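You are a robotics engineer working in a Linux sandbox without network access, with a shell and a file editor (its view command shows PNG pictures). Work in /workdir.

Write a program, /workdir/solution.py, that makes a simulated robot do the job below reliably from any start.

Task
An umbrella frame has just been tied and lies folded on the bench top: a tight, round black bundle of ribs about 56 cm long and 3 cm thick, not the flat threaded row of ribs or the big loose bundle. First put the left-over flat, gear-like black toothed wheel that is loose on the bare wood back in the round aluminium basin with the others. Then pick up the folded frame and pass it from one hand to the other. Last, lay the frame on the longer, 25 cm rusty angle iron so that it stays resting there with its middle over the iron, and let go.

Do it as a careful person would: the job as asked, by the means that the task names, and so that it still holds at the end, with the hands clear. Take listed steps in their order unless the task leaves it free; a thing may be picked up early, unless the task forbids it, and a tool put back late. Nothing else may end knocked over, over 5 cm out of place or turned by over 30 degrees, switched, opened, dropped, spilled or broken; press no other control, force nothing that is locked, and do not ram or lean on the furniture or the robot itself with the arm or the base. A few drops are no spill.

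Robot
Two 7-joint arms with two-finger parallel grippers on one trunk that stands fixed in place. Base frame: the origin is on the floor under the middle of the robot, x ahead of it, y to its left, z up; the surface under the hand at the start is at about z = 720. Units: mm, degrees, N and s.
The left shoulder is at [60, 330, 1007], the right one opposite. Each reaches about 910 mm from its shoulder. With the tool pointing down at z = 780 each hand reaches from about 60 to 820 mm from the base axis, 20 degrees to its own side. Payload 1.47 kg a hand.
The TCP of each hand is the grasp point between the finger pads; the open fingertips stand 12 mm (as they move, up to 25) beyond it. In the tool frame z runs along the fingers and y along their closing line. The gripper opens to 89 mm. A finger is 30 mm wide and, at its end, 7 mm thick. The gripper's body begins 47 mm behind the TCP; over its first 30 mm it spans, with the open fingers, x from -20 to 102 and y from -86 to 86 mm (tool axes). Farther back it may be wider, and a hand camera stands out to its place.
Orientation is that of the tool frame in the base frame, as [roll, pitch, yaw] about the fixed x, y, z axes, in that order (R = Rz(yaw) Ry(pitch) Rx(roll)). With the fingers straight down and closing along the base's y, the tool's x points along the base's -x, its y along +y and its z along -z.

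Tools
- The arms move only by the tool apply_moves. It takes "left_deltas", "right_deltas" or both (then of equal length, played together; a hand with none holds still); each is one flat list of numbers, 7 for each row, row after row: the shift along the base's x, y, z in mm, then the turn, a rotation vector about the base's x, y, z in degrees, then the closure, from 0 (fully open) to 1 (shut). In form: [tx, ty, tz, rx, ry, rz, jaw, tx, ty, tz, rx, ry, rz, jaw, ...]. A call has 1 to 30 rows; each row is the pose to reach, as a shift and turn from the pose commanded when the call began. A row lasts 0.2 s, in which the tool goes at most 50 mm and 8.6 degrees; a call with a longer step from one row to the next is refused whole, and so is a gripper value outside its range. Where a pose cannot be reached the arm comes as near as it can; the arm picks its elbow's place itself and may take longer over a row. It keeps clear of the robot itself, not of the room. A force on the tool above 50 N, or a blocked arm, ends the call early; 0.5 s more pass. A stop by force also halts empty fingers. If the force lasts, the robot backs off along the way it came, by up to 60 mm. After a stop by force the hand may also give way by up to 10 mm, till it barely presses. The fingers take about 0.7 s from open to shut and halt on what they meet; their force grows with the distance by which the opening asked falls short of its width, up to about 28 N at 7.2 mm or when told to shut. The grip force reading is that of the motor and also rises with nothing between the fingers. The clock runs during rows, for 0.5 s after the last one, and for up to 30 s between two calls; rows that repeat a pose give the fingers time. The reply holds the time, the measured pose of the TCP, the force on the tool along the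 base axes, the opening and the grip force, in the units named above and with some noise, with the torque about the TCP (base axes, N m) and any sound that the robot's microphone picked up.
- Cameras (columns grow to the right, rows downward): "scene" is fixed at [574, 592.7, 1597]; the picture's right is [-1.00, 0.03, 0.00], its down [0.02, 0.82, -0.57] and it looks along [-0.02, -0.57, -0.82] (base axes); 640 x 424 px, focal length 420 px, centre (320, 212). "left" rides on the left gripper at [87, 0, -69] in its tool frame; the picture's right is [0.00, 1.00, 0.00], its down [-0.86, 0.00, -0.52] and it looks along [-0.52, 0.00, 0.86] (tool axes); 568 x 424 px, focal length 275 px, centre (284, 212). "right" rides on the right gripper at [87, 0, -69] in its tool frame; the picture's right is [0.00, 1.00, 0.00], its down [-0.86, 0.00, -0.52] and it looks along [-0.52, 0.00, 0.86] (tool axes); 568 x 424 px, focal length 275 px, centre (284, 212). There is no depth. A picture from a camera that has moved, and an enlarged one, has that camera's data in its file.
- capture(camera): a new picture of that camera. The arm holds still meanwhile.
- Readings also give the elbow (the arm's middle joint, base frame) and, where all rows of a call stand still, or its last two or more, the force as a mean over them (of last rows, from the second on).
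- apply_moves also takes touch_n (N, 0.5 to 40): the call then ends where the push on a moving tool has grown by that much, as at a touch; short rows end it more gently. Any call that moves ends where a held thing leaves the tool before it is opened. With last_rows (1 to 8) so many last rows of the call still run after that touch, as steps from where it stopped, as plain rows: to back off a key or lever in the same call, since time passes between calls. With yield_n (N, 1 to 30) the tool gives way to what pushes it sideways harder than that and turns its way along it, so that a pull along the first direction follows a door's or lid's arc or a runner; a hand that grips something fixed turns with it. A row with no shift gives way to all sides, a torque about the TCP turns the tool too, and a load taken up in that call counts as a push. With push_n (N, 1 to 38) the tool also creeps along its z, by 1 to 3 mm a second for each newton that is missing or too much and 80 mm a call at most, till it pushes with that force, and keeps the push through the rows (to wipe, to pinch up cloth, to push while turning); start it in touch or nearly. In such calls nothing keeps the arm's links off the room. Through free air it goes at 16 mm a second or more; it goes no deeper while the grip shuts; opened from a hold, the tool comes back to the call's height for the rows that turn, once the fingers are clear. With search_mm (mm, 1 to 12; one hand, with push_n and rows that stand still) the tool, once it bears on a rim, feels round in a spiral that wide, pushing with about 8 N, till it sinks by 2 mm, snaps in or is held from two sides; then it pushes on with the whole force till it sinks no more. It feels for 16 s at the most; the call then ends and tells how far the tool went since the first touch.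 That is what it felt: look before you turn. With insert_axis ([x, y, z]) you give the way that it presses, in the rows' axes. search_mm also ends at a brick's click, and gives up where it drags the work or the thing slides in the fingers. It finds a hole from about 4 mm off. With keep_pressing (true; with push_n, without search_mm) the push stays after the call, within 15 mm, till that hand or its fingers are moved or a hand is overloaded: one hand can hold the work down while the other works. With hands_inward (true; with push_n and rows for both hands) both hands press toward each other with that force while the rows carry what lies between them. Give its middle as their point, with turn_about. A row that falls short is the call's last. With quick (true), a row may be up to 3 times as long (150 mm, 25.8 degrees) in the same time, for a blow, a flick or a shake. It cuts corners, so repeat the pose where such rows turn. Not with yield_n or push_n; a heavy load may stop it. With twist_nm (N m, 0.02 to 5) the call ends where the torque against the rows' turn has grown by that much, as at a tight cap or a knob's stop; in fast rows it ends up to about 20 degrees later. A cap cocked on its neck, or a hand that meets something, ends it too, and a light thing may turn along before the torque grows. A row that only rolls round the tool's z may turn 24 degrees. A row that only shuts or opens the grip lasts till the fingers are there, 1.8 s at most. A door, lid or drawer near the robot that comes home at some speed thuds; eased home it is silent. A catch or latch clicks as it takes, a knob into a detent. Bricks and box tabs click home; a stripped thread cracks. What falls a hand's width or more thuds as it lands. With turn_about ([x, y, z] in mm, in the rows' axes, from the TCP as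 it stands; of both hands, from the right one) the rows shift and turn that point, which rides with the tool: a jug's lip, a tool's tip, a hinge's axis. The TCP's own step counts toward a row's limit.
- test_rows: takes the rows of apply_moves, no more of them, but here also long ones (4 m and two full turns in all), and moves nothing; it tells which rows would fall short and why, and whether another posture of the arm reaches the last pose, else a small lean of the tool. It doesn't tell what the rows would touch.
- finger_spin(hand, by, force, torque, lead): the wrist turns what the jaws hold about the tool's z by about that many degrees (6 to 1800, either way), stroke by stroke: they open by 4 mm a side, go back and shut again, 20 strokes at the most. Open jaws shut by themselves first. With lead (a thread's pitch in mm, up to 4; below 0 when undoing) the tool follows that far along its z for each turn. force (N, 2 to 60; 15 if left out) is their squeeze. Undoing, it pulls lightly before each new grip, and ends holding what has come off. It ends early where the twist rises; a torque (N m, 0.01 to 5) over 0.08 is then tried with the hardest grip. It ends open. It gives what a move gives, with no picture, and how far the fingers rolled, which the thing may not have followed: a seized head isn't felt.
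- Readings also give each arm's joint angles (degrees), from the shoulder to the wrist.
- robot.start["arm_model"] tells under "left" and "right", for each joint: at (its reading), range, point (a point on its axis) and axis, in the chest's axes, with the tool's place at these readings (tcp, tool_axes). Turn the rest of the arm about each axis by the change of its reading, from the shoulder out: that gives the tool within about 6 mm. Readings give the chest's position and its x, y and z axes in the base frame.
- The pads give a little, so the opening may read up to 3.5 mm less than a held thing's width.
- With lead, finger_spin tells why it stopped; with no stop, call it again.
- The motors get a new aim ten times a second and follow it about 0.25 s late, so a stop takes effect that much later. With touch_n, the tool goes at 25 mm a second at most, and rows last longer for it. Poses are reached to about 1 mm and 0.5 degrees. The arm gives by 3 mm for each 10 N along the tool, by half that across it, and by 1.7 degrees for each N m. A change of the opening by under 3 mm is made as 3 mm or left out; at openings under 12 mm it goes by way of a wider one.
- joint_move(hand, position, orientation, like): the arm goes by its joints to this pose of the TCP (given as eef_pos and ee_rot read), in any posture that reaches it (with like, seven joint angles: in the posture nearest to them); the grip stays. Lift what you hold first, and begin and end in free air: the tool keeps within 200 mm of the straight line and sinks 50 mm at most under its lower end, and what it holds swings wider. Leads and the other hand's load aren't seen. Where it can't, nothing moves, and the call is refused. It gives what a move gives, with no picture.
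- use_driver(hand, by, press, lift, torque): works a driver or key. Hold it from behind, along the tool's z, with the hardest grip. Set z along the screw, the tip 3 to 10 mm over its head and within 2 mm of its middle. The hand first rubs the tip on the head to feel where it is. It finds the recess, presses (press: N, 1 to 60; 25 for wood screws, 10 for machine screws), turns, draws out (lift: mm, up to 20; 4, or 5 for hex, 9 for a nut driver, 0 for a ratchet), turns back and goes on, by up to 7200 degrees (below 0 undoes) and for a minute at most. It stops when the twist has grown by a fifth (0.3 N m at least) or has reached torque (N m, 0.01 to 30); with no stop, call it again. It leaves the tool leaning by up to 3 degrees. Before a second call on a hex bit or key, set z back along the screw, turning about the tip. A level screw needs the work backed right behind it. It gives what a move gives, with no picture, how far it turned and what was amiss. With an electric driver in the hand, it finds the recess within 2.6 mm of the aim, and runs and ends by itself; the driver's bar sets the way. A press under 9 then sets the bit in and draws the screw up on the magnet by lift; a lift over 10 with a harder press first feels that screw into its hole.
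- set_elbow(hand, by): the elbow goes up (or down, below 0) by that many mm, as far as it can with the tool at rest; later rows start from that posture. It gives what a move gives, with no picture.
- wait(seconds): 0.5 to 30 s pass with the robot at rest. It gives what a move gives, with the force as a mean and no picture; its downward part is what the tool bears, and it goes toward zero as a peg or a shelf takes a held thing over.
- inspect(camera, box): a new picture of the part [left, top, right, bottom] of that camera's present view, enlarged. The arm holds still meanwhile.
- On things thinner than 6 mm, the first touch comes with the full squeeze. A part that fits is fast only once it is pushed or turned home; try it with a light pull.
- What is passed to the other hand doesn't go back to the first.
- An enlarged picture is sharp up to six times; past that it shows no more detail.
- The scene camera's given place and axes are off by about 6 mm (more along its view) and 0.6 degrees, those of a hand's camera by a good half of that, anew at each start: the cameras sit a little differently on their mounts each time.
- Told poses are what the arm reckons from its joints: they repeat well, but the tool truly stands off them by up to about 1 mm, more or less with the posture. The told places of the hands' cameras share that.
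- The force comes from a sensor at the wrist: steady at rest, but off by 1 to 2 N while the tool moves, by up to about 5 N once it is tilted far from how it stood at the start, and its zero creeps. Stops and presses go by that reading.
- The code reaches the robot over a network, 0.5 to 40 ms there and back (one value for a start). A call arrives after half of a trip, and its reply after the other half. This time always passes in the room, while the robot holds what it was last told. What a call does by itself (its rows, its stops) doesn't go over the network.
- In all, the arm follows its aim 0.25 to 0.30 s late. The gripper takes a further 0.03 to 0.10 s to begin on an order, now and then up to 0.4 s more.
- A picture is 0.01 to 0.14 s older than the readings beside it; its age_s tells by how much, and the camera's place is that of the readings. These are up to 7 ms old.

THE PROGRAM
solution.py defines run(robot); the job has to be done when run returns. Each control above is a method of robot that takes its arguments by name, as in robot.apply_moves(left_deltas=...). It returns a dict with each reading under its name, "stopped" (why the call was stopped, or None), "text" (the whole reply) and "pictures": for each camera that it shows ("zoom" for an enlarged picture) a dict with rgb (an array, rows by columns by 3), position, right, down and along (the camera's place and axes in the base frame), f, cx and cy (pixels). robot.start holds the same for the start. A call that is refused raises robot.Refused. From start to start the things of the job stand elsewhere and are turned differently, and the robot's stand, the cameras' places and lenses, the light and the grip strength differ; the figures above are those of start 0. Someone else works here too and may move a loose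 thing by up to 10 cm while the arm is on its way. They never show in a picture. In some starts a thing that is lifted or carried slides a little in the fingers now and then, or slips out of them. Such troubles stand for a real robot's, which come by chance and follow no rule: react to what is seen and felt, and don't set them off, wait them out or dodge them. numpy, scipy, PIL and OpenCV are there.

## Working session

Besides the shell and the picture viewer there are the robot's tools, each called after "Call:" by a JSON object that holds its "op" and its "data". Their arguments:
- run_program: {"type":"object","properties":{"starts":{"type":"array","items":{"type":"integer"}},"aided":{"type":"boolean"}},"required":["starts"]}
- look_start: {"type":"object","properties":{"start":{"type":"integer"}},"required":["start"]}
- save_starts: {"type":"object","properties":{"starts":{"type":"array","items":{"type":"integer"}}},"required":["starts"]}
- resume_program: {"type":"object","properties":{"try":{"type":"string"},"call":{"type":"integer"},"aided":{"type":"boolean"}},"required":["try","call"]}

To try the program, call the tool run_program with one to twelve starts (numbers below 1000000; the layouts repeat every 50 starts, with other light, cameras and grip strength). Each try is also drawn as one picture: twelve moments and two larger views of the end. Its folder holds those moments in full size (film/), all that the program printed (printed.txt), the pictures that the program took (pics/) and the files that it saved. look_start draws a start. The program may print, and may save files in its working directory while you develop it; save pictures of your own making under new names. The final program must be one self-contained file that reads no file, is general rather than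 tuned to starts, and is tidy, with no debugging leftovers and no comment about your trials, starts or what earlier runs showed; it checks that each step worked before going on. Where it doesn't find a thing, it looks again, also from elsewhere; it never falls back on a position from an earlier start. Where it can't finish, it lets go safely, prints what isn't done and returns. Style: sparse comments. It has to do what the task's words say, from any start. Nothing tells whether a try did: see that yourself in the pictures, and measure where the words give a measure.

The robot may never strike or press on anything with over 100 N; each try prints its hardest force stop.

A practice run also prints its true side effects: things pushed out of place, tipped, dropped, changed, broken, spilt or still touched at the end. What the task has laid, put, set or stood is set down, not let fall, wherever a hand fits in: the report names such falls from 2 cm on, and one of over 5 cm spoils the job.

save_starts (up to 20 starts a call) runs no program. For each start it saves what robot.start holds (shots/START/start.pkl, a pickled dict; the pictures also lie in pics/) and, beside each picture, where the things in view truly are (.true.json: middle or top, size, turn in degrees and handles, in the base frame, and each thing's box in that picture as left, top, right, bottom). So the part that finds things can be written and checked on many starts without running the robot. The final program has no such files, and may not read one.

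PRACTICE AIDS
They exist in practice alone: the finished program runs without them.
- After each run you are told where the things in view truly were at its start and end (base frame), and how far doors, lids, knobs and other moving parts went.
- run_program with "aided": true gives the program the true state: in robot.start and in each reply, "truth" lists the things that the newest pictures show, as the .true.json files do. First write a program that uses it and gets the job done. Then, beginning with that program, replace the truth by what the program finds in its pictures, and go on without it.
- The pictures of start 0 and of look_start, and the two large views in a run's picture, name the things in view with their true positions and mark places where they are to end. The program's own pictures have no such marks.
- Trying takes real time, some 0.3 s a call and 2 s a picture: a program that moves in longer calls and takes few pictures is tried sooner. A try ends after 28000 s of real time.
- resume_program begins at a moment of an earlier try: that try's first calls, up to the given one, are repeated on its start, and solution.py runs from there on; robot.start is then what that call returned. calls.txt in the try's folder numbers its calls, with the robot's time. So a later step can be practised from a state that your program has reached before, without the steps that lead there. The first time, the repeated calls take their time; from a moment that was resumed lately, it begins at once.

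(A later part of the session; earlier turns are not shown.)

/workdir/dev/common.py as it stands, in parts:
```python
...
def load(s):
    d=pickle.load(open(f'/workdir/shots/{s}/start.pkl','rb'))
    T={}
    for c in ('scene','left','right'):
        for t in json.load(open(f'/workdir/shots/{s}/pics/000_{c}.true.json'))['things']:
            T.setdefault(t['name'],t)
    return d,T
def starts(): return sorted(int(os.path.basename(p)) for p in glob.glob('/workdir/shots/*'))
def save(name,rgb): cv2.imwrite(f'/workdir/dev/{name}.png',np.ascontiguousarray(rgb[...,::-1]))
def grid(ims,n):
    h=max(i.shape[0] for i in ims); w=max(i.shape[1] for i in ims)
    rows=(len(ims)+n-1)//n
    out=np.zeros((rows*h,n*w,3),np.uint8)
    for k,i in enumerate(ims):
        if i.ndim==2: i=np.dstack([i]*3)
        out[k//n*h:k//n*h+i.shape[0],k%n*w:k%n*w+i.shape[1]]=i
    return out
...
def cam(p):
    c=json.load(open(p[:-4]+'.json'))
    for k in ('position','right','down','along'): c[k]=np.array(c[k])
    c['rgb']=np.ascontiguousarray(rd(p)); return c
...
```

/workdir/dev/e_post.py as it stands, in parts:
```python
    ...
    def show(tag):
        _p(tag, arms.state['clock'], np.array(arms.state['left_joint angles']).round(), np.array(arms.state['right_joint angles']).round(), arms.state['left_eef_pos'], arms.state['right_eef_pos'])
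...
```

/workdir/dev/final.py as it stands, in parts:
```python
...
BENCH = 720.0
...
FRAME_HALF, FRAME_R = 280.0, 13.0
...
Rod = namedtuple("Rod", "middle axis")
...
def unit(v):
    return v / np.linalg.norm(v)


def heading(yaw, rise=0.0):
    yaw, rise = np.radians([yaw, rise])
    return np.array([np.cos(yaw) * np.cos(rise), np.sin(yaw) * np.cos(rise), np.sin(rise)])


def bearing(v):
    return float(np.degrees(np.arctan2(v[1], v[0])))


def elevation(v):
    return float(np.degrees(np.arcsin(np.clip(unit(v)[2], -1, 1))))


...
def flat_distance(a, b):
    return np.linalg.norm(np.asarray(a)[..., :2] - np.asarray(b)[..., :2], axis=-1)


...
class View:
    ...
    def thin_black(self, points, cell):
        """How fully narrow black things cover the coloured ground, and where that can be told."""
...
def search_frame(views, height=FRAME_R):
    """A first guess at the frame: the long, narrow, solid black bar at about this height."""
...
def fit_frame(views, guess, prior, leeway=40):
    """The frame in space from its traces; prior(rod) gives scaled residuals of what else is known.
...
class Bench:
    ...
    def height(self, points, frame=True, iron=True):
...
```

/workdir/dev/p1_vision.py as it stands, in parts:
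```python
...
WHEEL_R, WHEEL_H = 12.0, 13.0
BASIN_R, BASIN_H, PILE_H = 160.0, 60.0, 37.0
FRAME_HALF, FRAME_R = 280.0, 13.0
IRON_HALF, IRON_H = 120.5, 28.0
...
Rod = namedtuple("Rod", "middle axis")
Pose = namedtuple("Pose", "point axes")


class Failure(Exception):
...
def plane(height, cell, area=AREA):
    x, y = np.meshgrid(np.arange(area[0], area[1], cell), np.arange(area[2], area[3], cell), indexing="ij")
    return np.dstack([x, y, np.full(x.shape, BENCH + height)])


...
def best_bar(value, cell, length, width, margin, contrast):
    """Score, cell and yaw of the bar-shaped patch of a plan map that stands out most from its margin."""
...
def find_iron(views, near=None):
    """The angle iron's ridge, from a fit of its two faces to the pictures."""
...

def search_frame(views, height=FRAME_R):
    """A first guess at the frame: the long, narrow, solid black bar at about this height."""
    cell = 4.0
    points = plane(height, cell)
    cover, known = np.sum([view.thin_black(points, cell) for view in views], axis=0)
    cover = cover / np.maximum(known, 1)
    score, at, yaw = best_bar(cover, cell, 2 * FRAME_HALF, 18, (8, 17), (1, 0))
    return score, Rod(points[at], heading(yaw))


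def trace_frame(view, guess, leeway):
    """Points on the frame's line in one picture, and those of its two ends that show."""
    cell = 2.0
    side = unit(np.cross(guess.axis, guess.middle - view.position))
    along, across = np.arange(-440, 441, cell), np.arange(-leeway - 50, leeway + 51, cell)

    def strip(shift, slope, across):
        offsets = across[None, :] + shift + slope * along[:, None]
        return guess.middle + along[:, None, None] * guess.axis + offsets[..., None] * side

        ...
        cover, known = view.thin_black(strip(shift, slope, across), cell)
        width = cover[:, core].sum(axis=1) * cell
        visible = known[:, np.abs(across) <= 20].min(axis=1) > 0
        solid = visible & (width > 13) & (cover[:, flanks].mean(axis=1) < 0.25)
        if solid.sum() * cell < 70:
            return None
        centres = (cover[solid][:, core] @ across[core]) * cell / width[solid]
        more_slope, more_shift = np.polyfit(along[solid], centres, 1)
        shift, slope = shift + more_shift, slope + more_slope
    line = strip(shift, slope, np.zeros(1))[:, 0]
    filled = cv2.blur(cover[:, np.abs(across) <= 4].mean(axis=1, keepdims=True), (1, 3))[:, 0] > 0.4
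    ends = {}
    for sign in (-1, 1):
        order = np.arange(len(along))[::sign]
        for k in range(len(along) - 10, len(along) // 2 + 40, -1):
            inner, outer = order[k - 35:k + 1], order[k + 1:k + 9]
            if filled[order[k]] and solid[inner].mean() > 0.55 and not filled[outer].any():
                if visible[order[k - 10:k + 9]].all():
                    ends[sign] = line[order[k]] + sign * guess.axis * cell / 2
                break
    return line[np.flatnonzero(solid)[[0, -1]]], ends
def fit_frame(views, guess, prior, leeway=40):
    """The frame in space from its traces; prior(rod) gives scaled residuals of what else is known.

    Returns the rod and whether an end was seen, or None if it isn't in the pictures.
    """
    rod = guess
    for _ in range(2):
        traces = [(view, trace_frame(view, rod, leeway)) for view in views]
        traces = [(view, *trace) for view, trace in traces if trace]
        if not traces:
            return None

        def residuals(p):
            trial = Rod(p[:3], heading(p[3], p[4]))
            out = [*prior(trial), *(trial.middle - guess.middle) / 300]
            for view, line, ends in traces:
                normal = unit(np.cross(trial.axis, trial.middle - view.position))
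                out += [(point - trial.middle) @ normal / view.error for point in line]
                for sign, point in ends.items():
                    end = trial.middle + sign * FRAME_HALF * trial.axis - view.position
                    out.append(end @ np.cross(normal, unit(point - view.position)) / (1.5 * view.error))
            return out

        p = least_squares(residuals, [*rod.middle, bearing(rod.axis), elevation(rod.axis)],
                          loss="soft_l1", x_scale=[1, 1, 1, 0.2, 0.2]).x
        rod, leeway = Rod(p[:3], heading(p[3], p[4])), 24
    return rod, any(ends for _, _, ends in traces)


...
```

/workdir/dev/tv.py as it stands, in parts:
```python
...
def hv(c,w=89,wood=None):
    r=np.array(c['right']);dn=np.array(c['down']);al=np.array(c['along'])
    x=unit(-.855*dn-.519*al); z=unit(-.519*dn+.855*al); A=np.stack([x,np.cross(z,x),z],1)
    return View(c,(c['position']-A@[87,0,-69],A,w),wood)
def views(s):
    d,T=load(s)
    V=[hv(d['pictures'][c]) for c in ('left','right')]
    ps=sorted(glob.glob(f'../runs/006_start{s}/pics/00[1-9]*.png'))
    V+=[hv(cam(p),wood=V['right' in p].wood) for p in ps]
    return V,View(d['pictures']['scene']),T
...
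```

```bash
cd /workdir; cat runs/008_start0/log.txt | cut -c1-330
```

```text
start 0.0 [  44.  -17.   -7.  114.   -2.   83. -143.] [  82.  -30.  -49.  121.  -22.   80. -138.] [377.8, 104.4, 1091.4] [421.8, -191.5, 1044.1]
clock: 0.8
left_eef_pos: [360.0, 79.5, 1099.7]
left_ee_rot: [179.9, 0.1, -179.9]
left_wrist_force: [0.1, 0.0, 0.1]
left_wrist_torque: [-0.02, 0.01, 0.01]
left_grip_width: 88.9
left_gripper_force: 0.0
left_joint angles: [44.9, -16.7, -4.1, 112.2, -1.3, 84.4, -138.8]
left_elbow: [38.8, 357.1, 1303.1]

jm 0.8 [  45.  -17.   -4.  112.   -1.   84. -139.] [  82.  -30.  -49.  121.  -22.   80. -138.] [360.0, 79.5, 1099.7] [421.9, -191.6, 1044.1]
clock: 2.4
left_eef_pos: [360.1, 79.6, 1099.8]
left_ee_rot: [179.9, 0.0, -179.9]
left_wrist_force: [0.1, 0.1, 0.0]
left_wrist_torque: [-0.01, 0.0, 0.0]
left_grip_width: 88.9
left_gripper_force: 0.0
left_joint angles: [44.9, -16.7, -4.2, 112.2, -1.3, 84.5, -138.9]
left_elbow: [38.8, 357.1, 1303.1]
ri
jm 2.4 [  45.  -17.   -4.  112.   -1.   84. -139.] [  39.  -40.  -27.  125.  -17.   92. -162.] [360.1, 79.6, 1099.8] [359.8, -340.2, 1100.1]
survey 5.0 [  31.   17.  -16.   82.    4.   81. -164.] [  16.   16.  -11.   84.    3.   81. -176.] [589.7, 150.6, 1050.1] [610.6, -269.7, 1049.4]
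park 7.3 [  30.  -32.  -16.  131.   -9.   80. -162.] [  16.   15.  -11.   84.    2.   81. -176.] [379.9, 280.1, 1050.4] [609.9, -269.7, 1049.8]
park 18.4 [-71. -38.  23. 134.  15.  82. 126.] [  16.   15.  -11.   84.    2.   81. -176.] [300.1, 520.0, 1050.6] [609.9, -269.7, 1049.8]
True 20.9 [-71. -38.  23. 134.  15.  82. 126.] [  24.   55.   -9.   66.   -1.   45. -149.] [300.0, 520.0, 1050.6] [761.7, -110.3, 799.3]
True 23.5 [-71. -38.  23. 134.  15.  82. 126.] [  52.   60.   -9.   46.   -6.   66. -120.] [300.0, 520.0, 1050.6] [590.3, 190.4, 859.6]
True 32.1 [-71. -38.  23. 134.  15.  82. 126.] [ 88.  21. -74. 134.  29.  44.  83.] [300.1, 519.9, 1050.6] [479.4, -220.0, 829.8]
True 37.9 [-71. -38.  23. 134.  15.  82. 126.] [ 152.   31. -141.  166.   28.   43. -104.] [300.1, 520.0, 1050.6] [330.6, -300.5, 829.5]
True 40.6 [-71. -38.  23. 134.  15.  82. 126.] [ 149.  -48. -144.   77.  -30.   64.  -10.] [300.0, 519.9, 1050.6] [700.3, -400.0, 830.9]
True 46.4 [-71. -38.  23. 134.  15.  82. 126.] [ 119.  -36.  -79.  147.  -48.   52. -124.] [300.0, 520.0, 1050.6] [329.0, -99.2, 829.9]
True 49.1 [-71. -38.  23. 134.  15.  82. 126.] [  77.  -60.  -41.  122.  -36.  106. -138.] [300.1, 519.9, 1050.5] [359.9, -340.6, 1100.4]
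True 53.7 [-71. -38.  23. 134.  15.  82. 126.] [  61.   63.  -30.   46.   15.   66. -127.] [300.0, 520.0, 1050.6] [590.7, 190.4, 858.8]
True 57.6 [-71. -38.  23. 134.  15.  82. 126.] [  59.  -49.  -36.  124.  -27.   97. -150.] [300.2, 519.9, 1050.6] [359.5, -340.3, 1100.1]
True 62.8 [-71. -38.  23. 134.  15.  82. 126.] [ 27.  55. -52.  77.  44.  69. -49.] [300.0, 519.9, 1050.6] [700.0, -399.2, 830.0]
```

```bash
cd /workdir; cat dev/tv.py | head -60; ls runs/007_start4/pics | head -80 | tr '\n' ' '
```

```text
from common import *
import sys,time
exec(open('p1_vision.py').read())
def hv(c,w=89,wood=None):
    r=np.array(c['right']);dn=np.array(c['down']);al=np.array(c['along'])
    x=unit(-.855*dn-.519*al); z=unit(-.519*dn+.855*al); A=np.stack([x,np.cross(z,x),z],1)
    return View(c,(c['position']-A@[87,0,-69],A,w),wood)
def views(s):
    d,T=load(s)
    V=[hv(d['pictures'][c]) for c in ('left','right')]
    ps=sorted(glob.glob(f'../runs/006_start{s}/pics/00[1-9]*.png'))
    V+=[hv(cam(p),wood=V['right' in p].wood) for p in ps]
    return V,View(d['pictures']['scene']),T
if __name__=='__main__':
  np.set_printoptions(precision=1,suppress=True,linewidth=200)
  for s in starts():
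    V,S,T=views(s); t0=time.time()
    b=find_basin(V); tb=np.array(T['aluminium basin']['centre'])
    sc,g=search_frame(V); f=fit_frame(V,g,on_bench); tf=T['folded umbrella frame']
    fs=fit_frame([S],g,on_bench)
    ir=find_iron(V); ti=T['angle iron rest']
    W=sorted([w for v in V for w in find_wheels(v,b,f[0])],key=lambda w:-w[0]); tw=np.array(T['fallen notch']['centre'])
    good=[w for w in W if flat_distance(w[1],tw)<15]; bad=[w for w in W if flat_distance(w[1],tw)>=15]
    print(s,len(V),'B',(b-tb)[:2],'F %.2f'%sc,(f[0].middle-tf['centre'])[:2],'%.1f'%(wrap(2*(bearing(f[0].axis)-tf['yaw']))/2),int(f[1]),'S',fs and (fs[0].middle-tf['centre'])[:2],
      'I',ir and ((ir.middle-ti['centre'])[:2],round(wrap(2*(bearing(ir.axis)-ti['yaw']))/2,1)),'W',good and ('%.2f'%good[0][0],(good[0][1]-tw)[:2]),bad and ('%.2f'%bad[0][0],bad[0][1][:2].round()),'%.1fs'%(time.time()-t0))
000_left.json 000_left.png 000_right.json 000_right.png 000_scene.json 000_scene.png 002_left.json 002_left.png 003_right.json 003_right.png 005_left.json 005_left.png 006_right.json 006_right.png 013_left.json 013_left.png 021_left.json 021_left.png 024_left.json 024_left.png 033_left.json 033_left.png 040_left.json 040_left.png 041_right.json 041_right.png 044_left.json 044_left.png 045_right.json 045_right.png 051_left.json 051_left.png 052_right.json 052_right.png 059_right.json 059_right.png 075_left.json 075_left.png 076_right.json 076_right.png 086_left.json 086_left.png 087_right.json 087_right.png 089_left.json 089_left.png 090_right.json 090_right.png 
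```

```bash
cd /workdir/dev; cat > t4.py <<'EOF'
from tv import *
np.set_printoptions(precision=1,suppress=True,linewidth=200)
V=[hv(cam(f'../runs/007_start4/pics/{n}.png')) for n in ('086_left','087_right','089_left','090_right')]
for h in (13,27,41,55):
    sc,g=search_frame(V,h); print(h,round(sc,2),g.middle,bearing(g.axis))
    f=fit_frame(V,g,lambda rod:[(rod.middle[2]-FRAME_HALF*abs(rod.axis[2])-BENCH-FRAME_R)/3])
    print('   ',f and (f[0].middle,bearing(f[0].axis),elevation(f[0].axis),f[1]))
    for v in V: 
        sc,g=search_frame([v],h); print('      ',round(sc,2),g.middle,bearing(g.axis))
for s in (0,2,5,6,8,9,12,13,15,19,25):
    V,S,T=views(s); V=V[2:]
    sc,g=search_frame(V); f=fit_frame(V,g,lambda rod:[(rod.middle[2]-FRAME_HALF*abs(rod.axis[2])-BENCH-FRAME_R)/3])
    print(s,round(sc,2),[round(search_frame([v])[0],2) for v in V],f[0].middle-T['folded umbrella frame']['centre'],round(elevation(f[0].axis),1))
EOF
python3 t4.py
```

```text
13 0.66 [320. 152. 733.] 96.00000000000001
    (array([317.6, 183.1, 729.7]), 95.11574843543967, -1.2321823130933955e-06, True)
       0.7 [320. 148. 733.] 96.00000000000001
       0.75 [ 640. -368.  733.] 63.0
       0.41 [ 676. -296.  733.] 63.0
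       0.95 [ 680. -256.  733.] 66.0
27 0.68 [316. 168. 747.] 96.00000000000001
    (array([317.6, 181.2, 730.7]), 95.08367559499331, -1.7706997412586365e-06, True)
       0.71 [316. 168. 747.] 96.00000000000001
       0.74 [ 624. -376.  747.] 63.0
       0.4 [ 672. -276.  747.] 63.0
       0.95 [ 676. -252.  747.] 66.0
41 0.7 [ 668. -260.  761.] 66.0
    (array([ 658.6, -277.5,  760.5]), 68.59318630960814, 5.784455220347531, True)
       0.72 [316. 156. 761.] 96.00000000000001
       0.72 [ 608. -384.  761.] 63.0
       0.38 [ 664. -264.  761.] 63.0
       0.94 [ 672. -248.  761.] 66.0
55 0.7 [316. 132. 775.] 96.00000000000001
    (array([317.6, 179.9, 731.4]), 95.06140619438305, -1.882059022452789e-07, True)
       0.72 [312. 172. 775.] 96.00000000000001
       0.7 [ 592. -392.  775.] 63.0
       0.36 [780.  -8. 775.] 63.0
       0.92 [ 664. -256.  775.] 66.0
0 0.92 [0.9, 0.97, 0.56, 0.12] [3.4 2.8 0.2] 0.1
2 0.91 [0.88, 0.89, 0.11, 0.09] [ 1.9 -1.6 -0.3] -0.0
5 0.95 [0.88, 0.94, 0.12, 0.12] [-1.6  4.4  8.8] -2.0
6 0.95 [0.86, 0.97, 0.12, 0.11] [-3.4  1.3 -0.4] -0.0
8 0.93 [0.96, 0.96, 0.57, 0.29] [ 3.  -3.6 -1.1] -0.0
9 0.78 [0.73, 0.95, 0.08, 0.12] [ 2.6 -0.7 -1.2] -0.0
12 0.96 [0.87, 0.96, 0.13, 0.11] [-4.6  2.9 13.9] -3.1
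13 0.8 [0.92, 0.91, 0.46, 0.1] [-2.1  2.  -0.5] -0.0
15 0.91 [0.94, 0.92, 0.12, 0.23] [-0.7 -1.  -0.1] -0.0
19 0.94 [0.83, 0.95, 0.11, 0.1] [ 0.5  2.8 -0.3] 0.0
25 0.89 [0.81, 0.96, 0.12, 0.1] [ 1.3 -2.9 -0.3] -0.0
```

```bash
cd /workdir/dev; cat > t4.py <<'EOF'
from tv import *
np.set_printoptions(precision=2,suppress=True,linewidth=200)
def resting(rod): return [(rod.middle[2]-FRAME_HALF*abs(rod.axis[2])-BENCH-FRAME_R)/3]
def profile(views,rod):
    out=[]
    along,across=np.arange(-FRAME_HALF,FRAME_HALF,2.),np.arange(-50,51,2.)
    for view in views:
        side=unit(np.cross(rod.axis,rod.middle-view.position))
        cover,known=view.thin_black(rod.middle+along[:,None,None]*rod.axis+across[:,None]*side,2.)
        ok=known[:,abs(across)<=26].min(1)>0
        if ok.sum()<50: continue
        pr=np.median(cover[ok],0)
        sm=np.convolve(pr,np.ones(9)/9,'same'); 
        out.append((int(ok.sum()*2),round(float(sm.max()),2),int((pr>sm.max()/2).sum()*2)))
    return out
sets=[('end4',[hv(cam(f'../runs/007_start4/pics/{n}.png')) for n in ('086_left','087_right','089_left','090_right')])]
sets+=[(s,views(s)[0][2:]) for s in (0,2,5,6,8,9,12,13,15,19,25)]
for s,V in sets:
    print(s)
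    seen=[]
    gs=[search_frame([v],27)[1] for v in V]+[Rod(np.array([x,170,733.]),heading(95)) for x in (270,320,370)]
    for g in gs:
        f=fit_frame(V,g,resting,40)
        if f and not any(flat_distance(f[0].middle,m)<30 for m in seen):
            seen.append(f[0].middle)
            print('   ',f[0].middle.round(),round(bearing(f[0].axis)),round(elevation(f[0].axis),1),f[1],profile(V,f[0]))
EOF
python3 t4.py
```

```text
end4
    [318. 181. 731.] 95 -0.0 True [(560, 1.0, 36), (170, 0.66, 36)]
    [ 659. -277.  761.] 69 5.8 True [(258, 1.0, 24), (420, 0.99, 26), (196, 0.9, 22), (560, 0.99, 24)]
0
    [ 493. -168.  733.] 90 0.1 True [(528, 1.0, 26), (560, 1.0, 24), (282, 1.0, 28)]
    [493. 106. 732.] 90 0.0 False [(456, 1.0, 24), (336, 1.0, 24), (368, 1.0, 26)]
    [369. 181. 731.] 95 -0.0 True [(560, 1.0, 34), (198, 0.65, 36)]
2
    [ 392. -122.  733.] 90 0.0 True [(520, 1.0, 24), (504, 1.0, 26)]
    [269. 198. 862.] 96 27.7 True [(318, 1.0, 30)]
    [ 324.  165. 1001.] 152 72.9 False [(186, 0.39, 10)]
    [375. 142. 788.] 94 11.4 False [(422, 1.0, 22), (198, 1.0, 24)]
5
    [ 438. -165.  743.] 89 -2.2 True [(484, 1.0, 26), (560, 1.0, 26)]
    [320. 174. 731.] 95 -0.0 True [(560, 1.0, 36), (178, 0.66, 34)]
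    [434. 170. 753.] 92 4.1 False [(422, 1.0, 22), (224, 1.0, 22)]
6
    [ 437. -169.  733.] 90 0.0 True [(494, 1.0, 24), (560, 1.0, 24)]
    [315. 183. 732.] 94 -0.0 True [(560, 1.0, 36), (170, 0.7, 36)]
    [424. 166. 768.] 93 7.2 False [(462, 0.99, 22), (220, 1.0, 22)]
8
    [ 493. -123.  732.] 90 -0.0 True [(560, 1.0, 26), (560, 1.0, 24), (330, 0.98, 26)]
    [491. 104. 732.] 90 0.0 False [(476, 1.0, 24), (338, 1.0, 24), (392, 0.99, 28)]
    [366. 226. 733.] 95 -0.3 True [(552, 1.0, 34), (152, 0.64, 34)]
9
    [269. 111. 832.] 96 21.0 True [(334, 1.0, 32), (154, 0.85, 34)]
    [ 392. -221.  732.] 91 0.0 True [(418, 1.0, 24), (560, 1.0, 24)]
    [430. 166. 751.] 88 3.6 False [(300, 0.89, 18), (216, 0.99, 20)]
12
    [ 435. -166.  748.] 89 -3.2 True [(470, 1.0, 24), (560, 1.0, 24)]
    [318. 176. 729.] 95 0.0 True [(560, 1.0, 36), (178, 0.7, 36)]
    [421. 179. 780.] 94 9.6 False [(452, 0.99, 22), (196, 1.0, 22)]
13
    [ 438. -118.  733.] 90 -0.0 True [(548, 1.0, 24), (530, 1.0, 26)]
    [1150. -328.  750.] 94 3.6 False [(102, 0.62, 44)]
    [303. 206. 851.] 98 25.1 True [(402, 1.0, 30)]
    [428. 167. 762.] 92 5.9 False [(438, 1.0, 22), (220, 1.0, 24)]
15
    [ 439. -122.  733.] 90 0.0 True [(544, 1.0, 24), (536, 1.0, 24)]
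    [318. 229. 732.] 94 0.0 True [(522, 1.0, 36), (124, 0.7, 36)]
    [335. 188. 995.] 175 69.3 False [(206, 0.34, 14)]
19
    [ 390. -167.  733.] 90 0.0 True [(470, 1.0, 24), (550, 1.0, 26)]
    [269. 178. 731.] 95 0.0 True [(494, 1.0, 38), (144, 0.73, 36)]
    [317. 161. 999.] 144 71.8 False [(188, 0.13, 8)]
    [381. 182. 764.] 92 6.3 False [(432, 0.99, 22), (180, 1.0, 24)]
25
    [ 391. -172.  733.] 90 0.0 True [(466, 1.0, 24), (554, 1.0, 26)]
    [270. 175. 732.] 95 -0.0 True [(490, 1.0, 38), (148, 0.82, 38)]
    [379. 147. 776.] 93 8.8 False [(426, 0.99, 22), (202, 1.0, 24)]
```

```bash
cd /workdir/dev; python3 - <<'EOF'
import re
s=open('p1_vision.py').read()
s=s.replace('BASIN_R, BASIN_H, PILE_H = 160.0, 60.0, 37.0','BASIN_R, BASIN_H, HEAP_H = 160.0, 60.0, 48.0')
s=s.replace('''Pose = namedtuple("Pose", "point axes")
''','''Pose = namedtuple("Pose", "point axes")
Sighting = namedtuple("Sighting", "rod length has_end")
''')
s=s.replace('''def search_frame(views, height=FRAME_R):
    """A first guess at the frame: the long, narrow, solid black bar at about this height."""
    cell = 4.0
    points = plane(height, cell)
    cover, known = np.sum([view.thin_black(points, cell) for view in views], axis=0)
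    cover = cover / np.maximum(known, 1)
    score, at, yaw = best_bar(cover, cell, 2 * FRAME_HALF, 18, (8, 17), (1, 0))
    return score, Rod(points[at], heading(yaw))


def trace_frame(view, guess, leeway):
    """Points on the frame's line in one picture, and those of its two ends that show."""''','''def trace_frame(view, guess, leeway):
    """Two points on the frame's line in one picture, and those of its ends that show."""''')
s=s.replace('''        shift, slope = shift + more_shift, slope + more_slope
''','''        shift, slope = shift + more_shift, slope + more_slope
    section = np.median(cover[solid], axis=0)
    if (section > section.max() / 2).sum() * cell > 2.4 * FRAME_R:
        return None
''')
s=s.replace('''    """The frame in space from its traces; prior(rod) gives scaled residuals of what else is known.

    Returns the rod and whether an end was seen, or None if it isn't in the pictures.
    """
''','''    """The frame in space from its traces; prior(rod) gives scaled residuals of what else is known."""
''')
i=s.index('    return rod, any(ends for _, _, ends in traces)')
s=s[:i]+'''    return Sighting(rod, sum(np.linalg.norm(line[1] - line[0]) for _, line, _ in traces),
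                    any(ends for _, _, ends in traces))


def over_ridge(rod, iron):
    """Where the rod crosses the iron's ridge in plan: the distances from the middle of each, or None."""
    ways = np.array([rod.axis[:2], -iron.axis[:2]]).T
    if abs(np.linalg.det(ways)) < 0.1:
        return None
    on_rod, on_iron = np.linalg.solve(ways, (iron.middle - rod.middle)[:2])
    return (on_rod, on_iron) if abs(on_rod) < FRAME_HALF and abs(on_iron) < IRON_HALF else None


def find_frame(views, iron):
    """The frame where it lies: flat on the bench, across the iron or propped on something else."""
    def end_down(rod):
        return [(rod.middle[2] - FRAME_HALF * abs(rod.axis[2]) - BENCH - FRAME_R) / 2]

    def flat(rod):
        return end_down(rod) + [rod.axis[2] * FRAME_HALF]

    def on_ridge(rod):
        normal = unit(np.cross(rod.axis, iron.axis))
        return end_down(rod) + [((rod.middle - iron.middle) @ normal * np.sign(normal[2]) - FRAME_R) / 2]

    cell = 4.0
    points = plane(2 * FRAME_R, cell)
    sightings = []
    for view in views:
        score, at, yaw = best_bar(view.thin_black(points, cell)[0], cell, 2 * FRAME_HALF, 18, (8, 17), (1, 0))
        sighting = fit_frame(views, Rod(points[at], heading(yaw)), end_down) if score > 0.25 else None
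        if sighting and sighting.has_end and sighting.length > 350 and abs(elevation(sighting.rod.axis)) < 16:
            sightings.append(sighting)
    if not sightings:
        return None
    rod = max(sightings, key=lambda found: found.length).rod
    if iron is not None and over_ridge(rod, iron):
        prior = on_ridge
    else:
        prior = flat if abs(elevation(rod.axis)) < 5 else end_down
    sighting = fit_frame(views, rod, prior, leeway=24)
    return sighting.rod if sighting else rod
'''
open('p1_vision.py','w').write(s)
EOF
cat > t4.py <<'EOF'
from tv import *
np.set_printoptions(precision=1,suppress=True,linewidth=200)
V=[hv(cam(f'../runs/007_start4/pics/{n}.png')) for n in ('086_left','087_right','089_left','090_right')]
t0=time.time(); r=find_frame(V,find_iron(V)); print(r.middle,bearing(r.axis),elevation(r.axis),time.time()-t0)
for s in starts():
    V,S,T=views(s); V=V[-4:]
    r=find_frame(V,find_iron(V))
    print(s,len(V),r and (r.middle-T['folded umbrella frame']['centre'],round(bearing(r.axis),1),round(elevation(r.axis),1)))
EOF
python3 t4.py
```

```text
[ 658.6 -277.5  760.5] 68.56755993523117 5.7355535952762935 1.9665112495422363
0 4 (array([3.3, 2.6, 0. ]), 89.7, 0.0)
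1 2 (array([ 4.6, -0.3,  0.5]), 90.0, 0.0)
2 4 (array([ 1.9, -1.8, -0.1]), 90.0, -0.0)
3 2 (array([-0. ,  0.3,  0.6]), 90.2, 0.0)
4 4 (array([-0.6,  2.6,  0.3]), 89.9, 0.0)
5 4 (array([ 1.9,  1.6, -0.3]), 89.9, -0.0)
6 4 (array([-3.5,  1.4, -0.2]), 90.0, 0.0)
7 2 (array([-1.4, -0.1,  0.5]), 90.0, -0.0)
8 4 (array([ 2.8, -3.5, -0.4]), 90.2, 0.0)
9 4 (array([ 2.3, -0.6, -0.5]), 90.6, -0.0)
10 2 (array([1.7, 3.3, 0.2]), 90.1, 0.0)
11 2 (array([-1.1,  1.1, -0.1]), 89.7, 0.0)
12 4 (array([ 0.8, -1.2, -0.2]), 90.1, -0.0)
13 4 (array([-2.1,  1.9, -0.2]), 89.7, 0.0)
14 2 (array([ 1.4, -3.2,  0.2]), 90.2, 0.0)
15 4 (array([-0.7, -1.7, -0.1]), 90.0, -0.0)
16 2 (array([0.3, 1.3, 1.2]), 88.9, -0.1)
17 2 (array([-0.3, -1.9,  0.4]), 89.8, -0.0)
18 2 (array([ 5.6, -0.7,  0.3]), 90.4, -0.0)
19 4 (array([ 0.4,  2.4, -0.1]), 90.0, 0.0)
20 2 (array([ 0.1, -1.2, -0.2]), 89.7, -0.0)
21 2 (array([ 3.2, -1. ,  0. ]), 87.0, 0.0)
22 2 None
23 2 (array([ 0.4, -0.5, -0.2]), 90.0, -0.0)
24 2 (array([-0. ,  3.5,  0.8]), 89.8, 0.0)
25 4 (array([ 1.2, -3. , -0.1]), 89.9, 0.0)
26 2 (array([ 2.9, -4.1,  0.5]), 90.2, -0.0)
27 2 (array([ 3.2, -1.3,  0.4]), 90.0, -0.0)
28 2 (array([ 2.4,  3.7, -0. ]), 90.2, -0.0)
29 2 (array([ 0.8,  1.2, -0.7]), 90.3, -0.0)
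```

```bash
cd /workdir/dev; cat > t5.py <<'EOF'
from tv import *
np.set_printoptions(precision=1,suppress=True,linewidth=200)
ims=[]
for s in (21,22):
    V,S,T=views(s); d,_=load(s)
    tf=T['folded umbrella frame']; rod=Rod(np.array(tf['centre'],float),heading(tf['yaw']))
    print(s,tf['centre'],tf['yaw'])
    for v in V:
        print('  ',v.position,trace_frame(v,rod,24))
        cell=4.;points=plane(26,cell); sc,at,yaw=best_bar(v.thin_black(points, cell)[0], cell, 2 * FRAME_HALF, 18, (8, 17), (1, 0)); print('  ',sc,points[at],yaw)
    ims+=[d['pictures'][c]['rgb'] for c in ('left','right')]
save('g0',grid(ims,2))
EOF
python3 t5.py
```

```text
21 [494.0, -247.0, 733.0] -93.0
   [ 365.7  100.  1078.8] (array([[ 511.9,   20.4,  734.6],
       [ 496.5, -269.2,  734.5]]), {-1: array([512.5,  31.4, 734.6])})
   0.6556545495986938 [376. 136. 746.] 93.0
   [ 395.2 -310.  1088.9] (array([[ 508.9,   18.6,  733.3],
       [ 482.6, -516.8,  733.7]]), {-1: array([509.6,  31.6, 733.3]), 1: array([ 482.1, -525.8,  733.7])})
   0.9391546249389648 [ 492. -256.  746.] 87.0
22 [390.0, -120.0, 733.0] -90.0
   [ 372.4  286.4 1105.6] (array([[392.5, 158. , 733.1],
       [392.2, -42. , 733.1]]), {-1: array([392.5, 163. , 733.1])})
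   0.4346032440662384 [392. 236. 746.] 90.0
   [ 405.1 -119.  1061.6] None
   0.7964373826980591 [ 384. -132.  746.] 90.0
```

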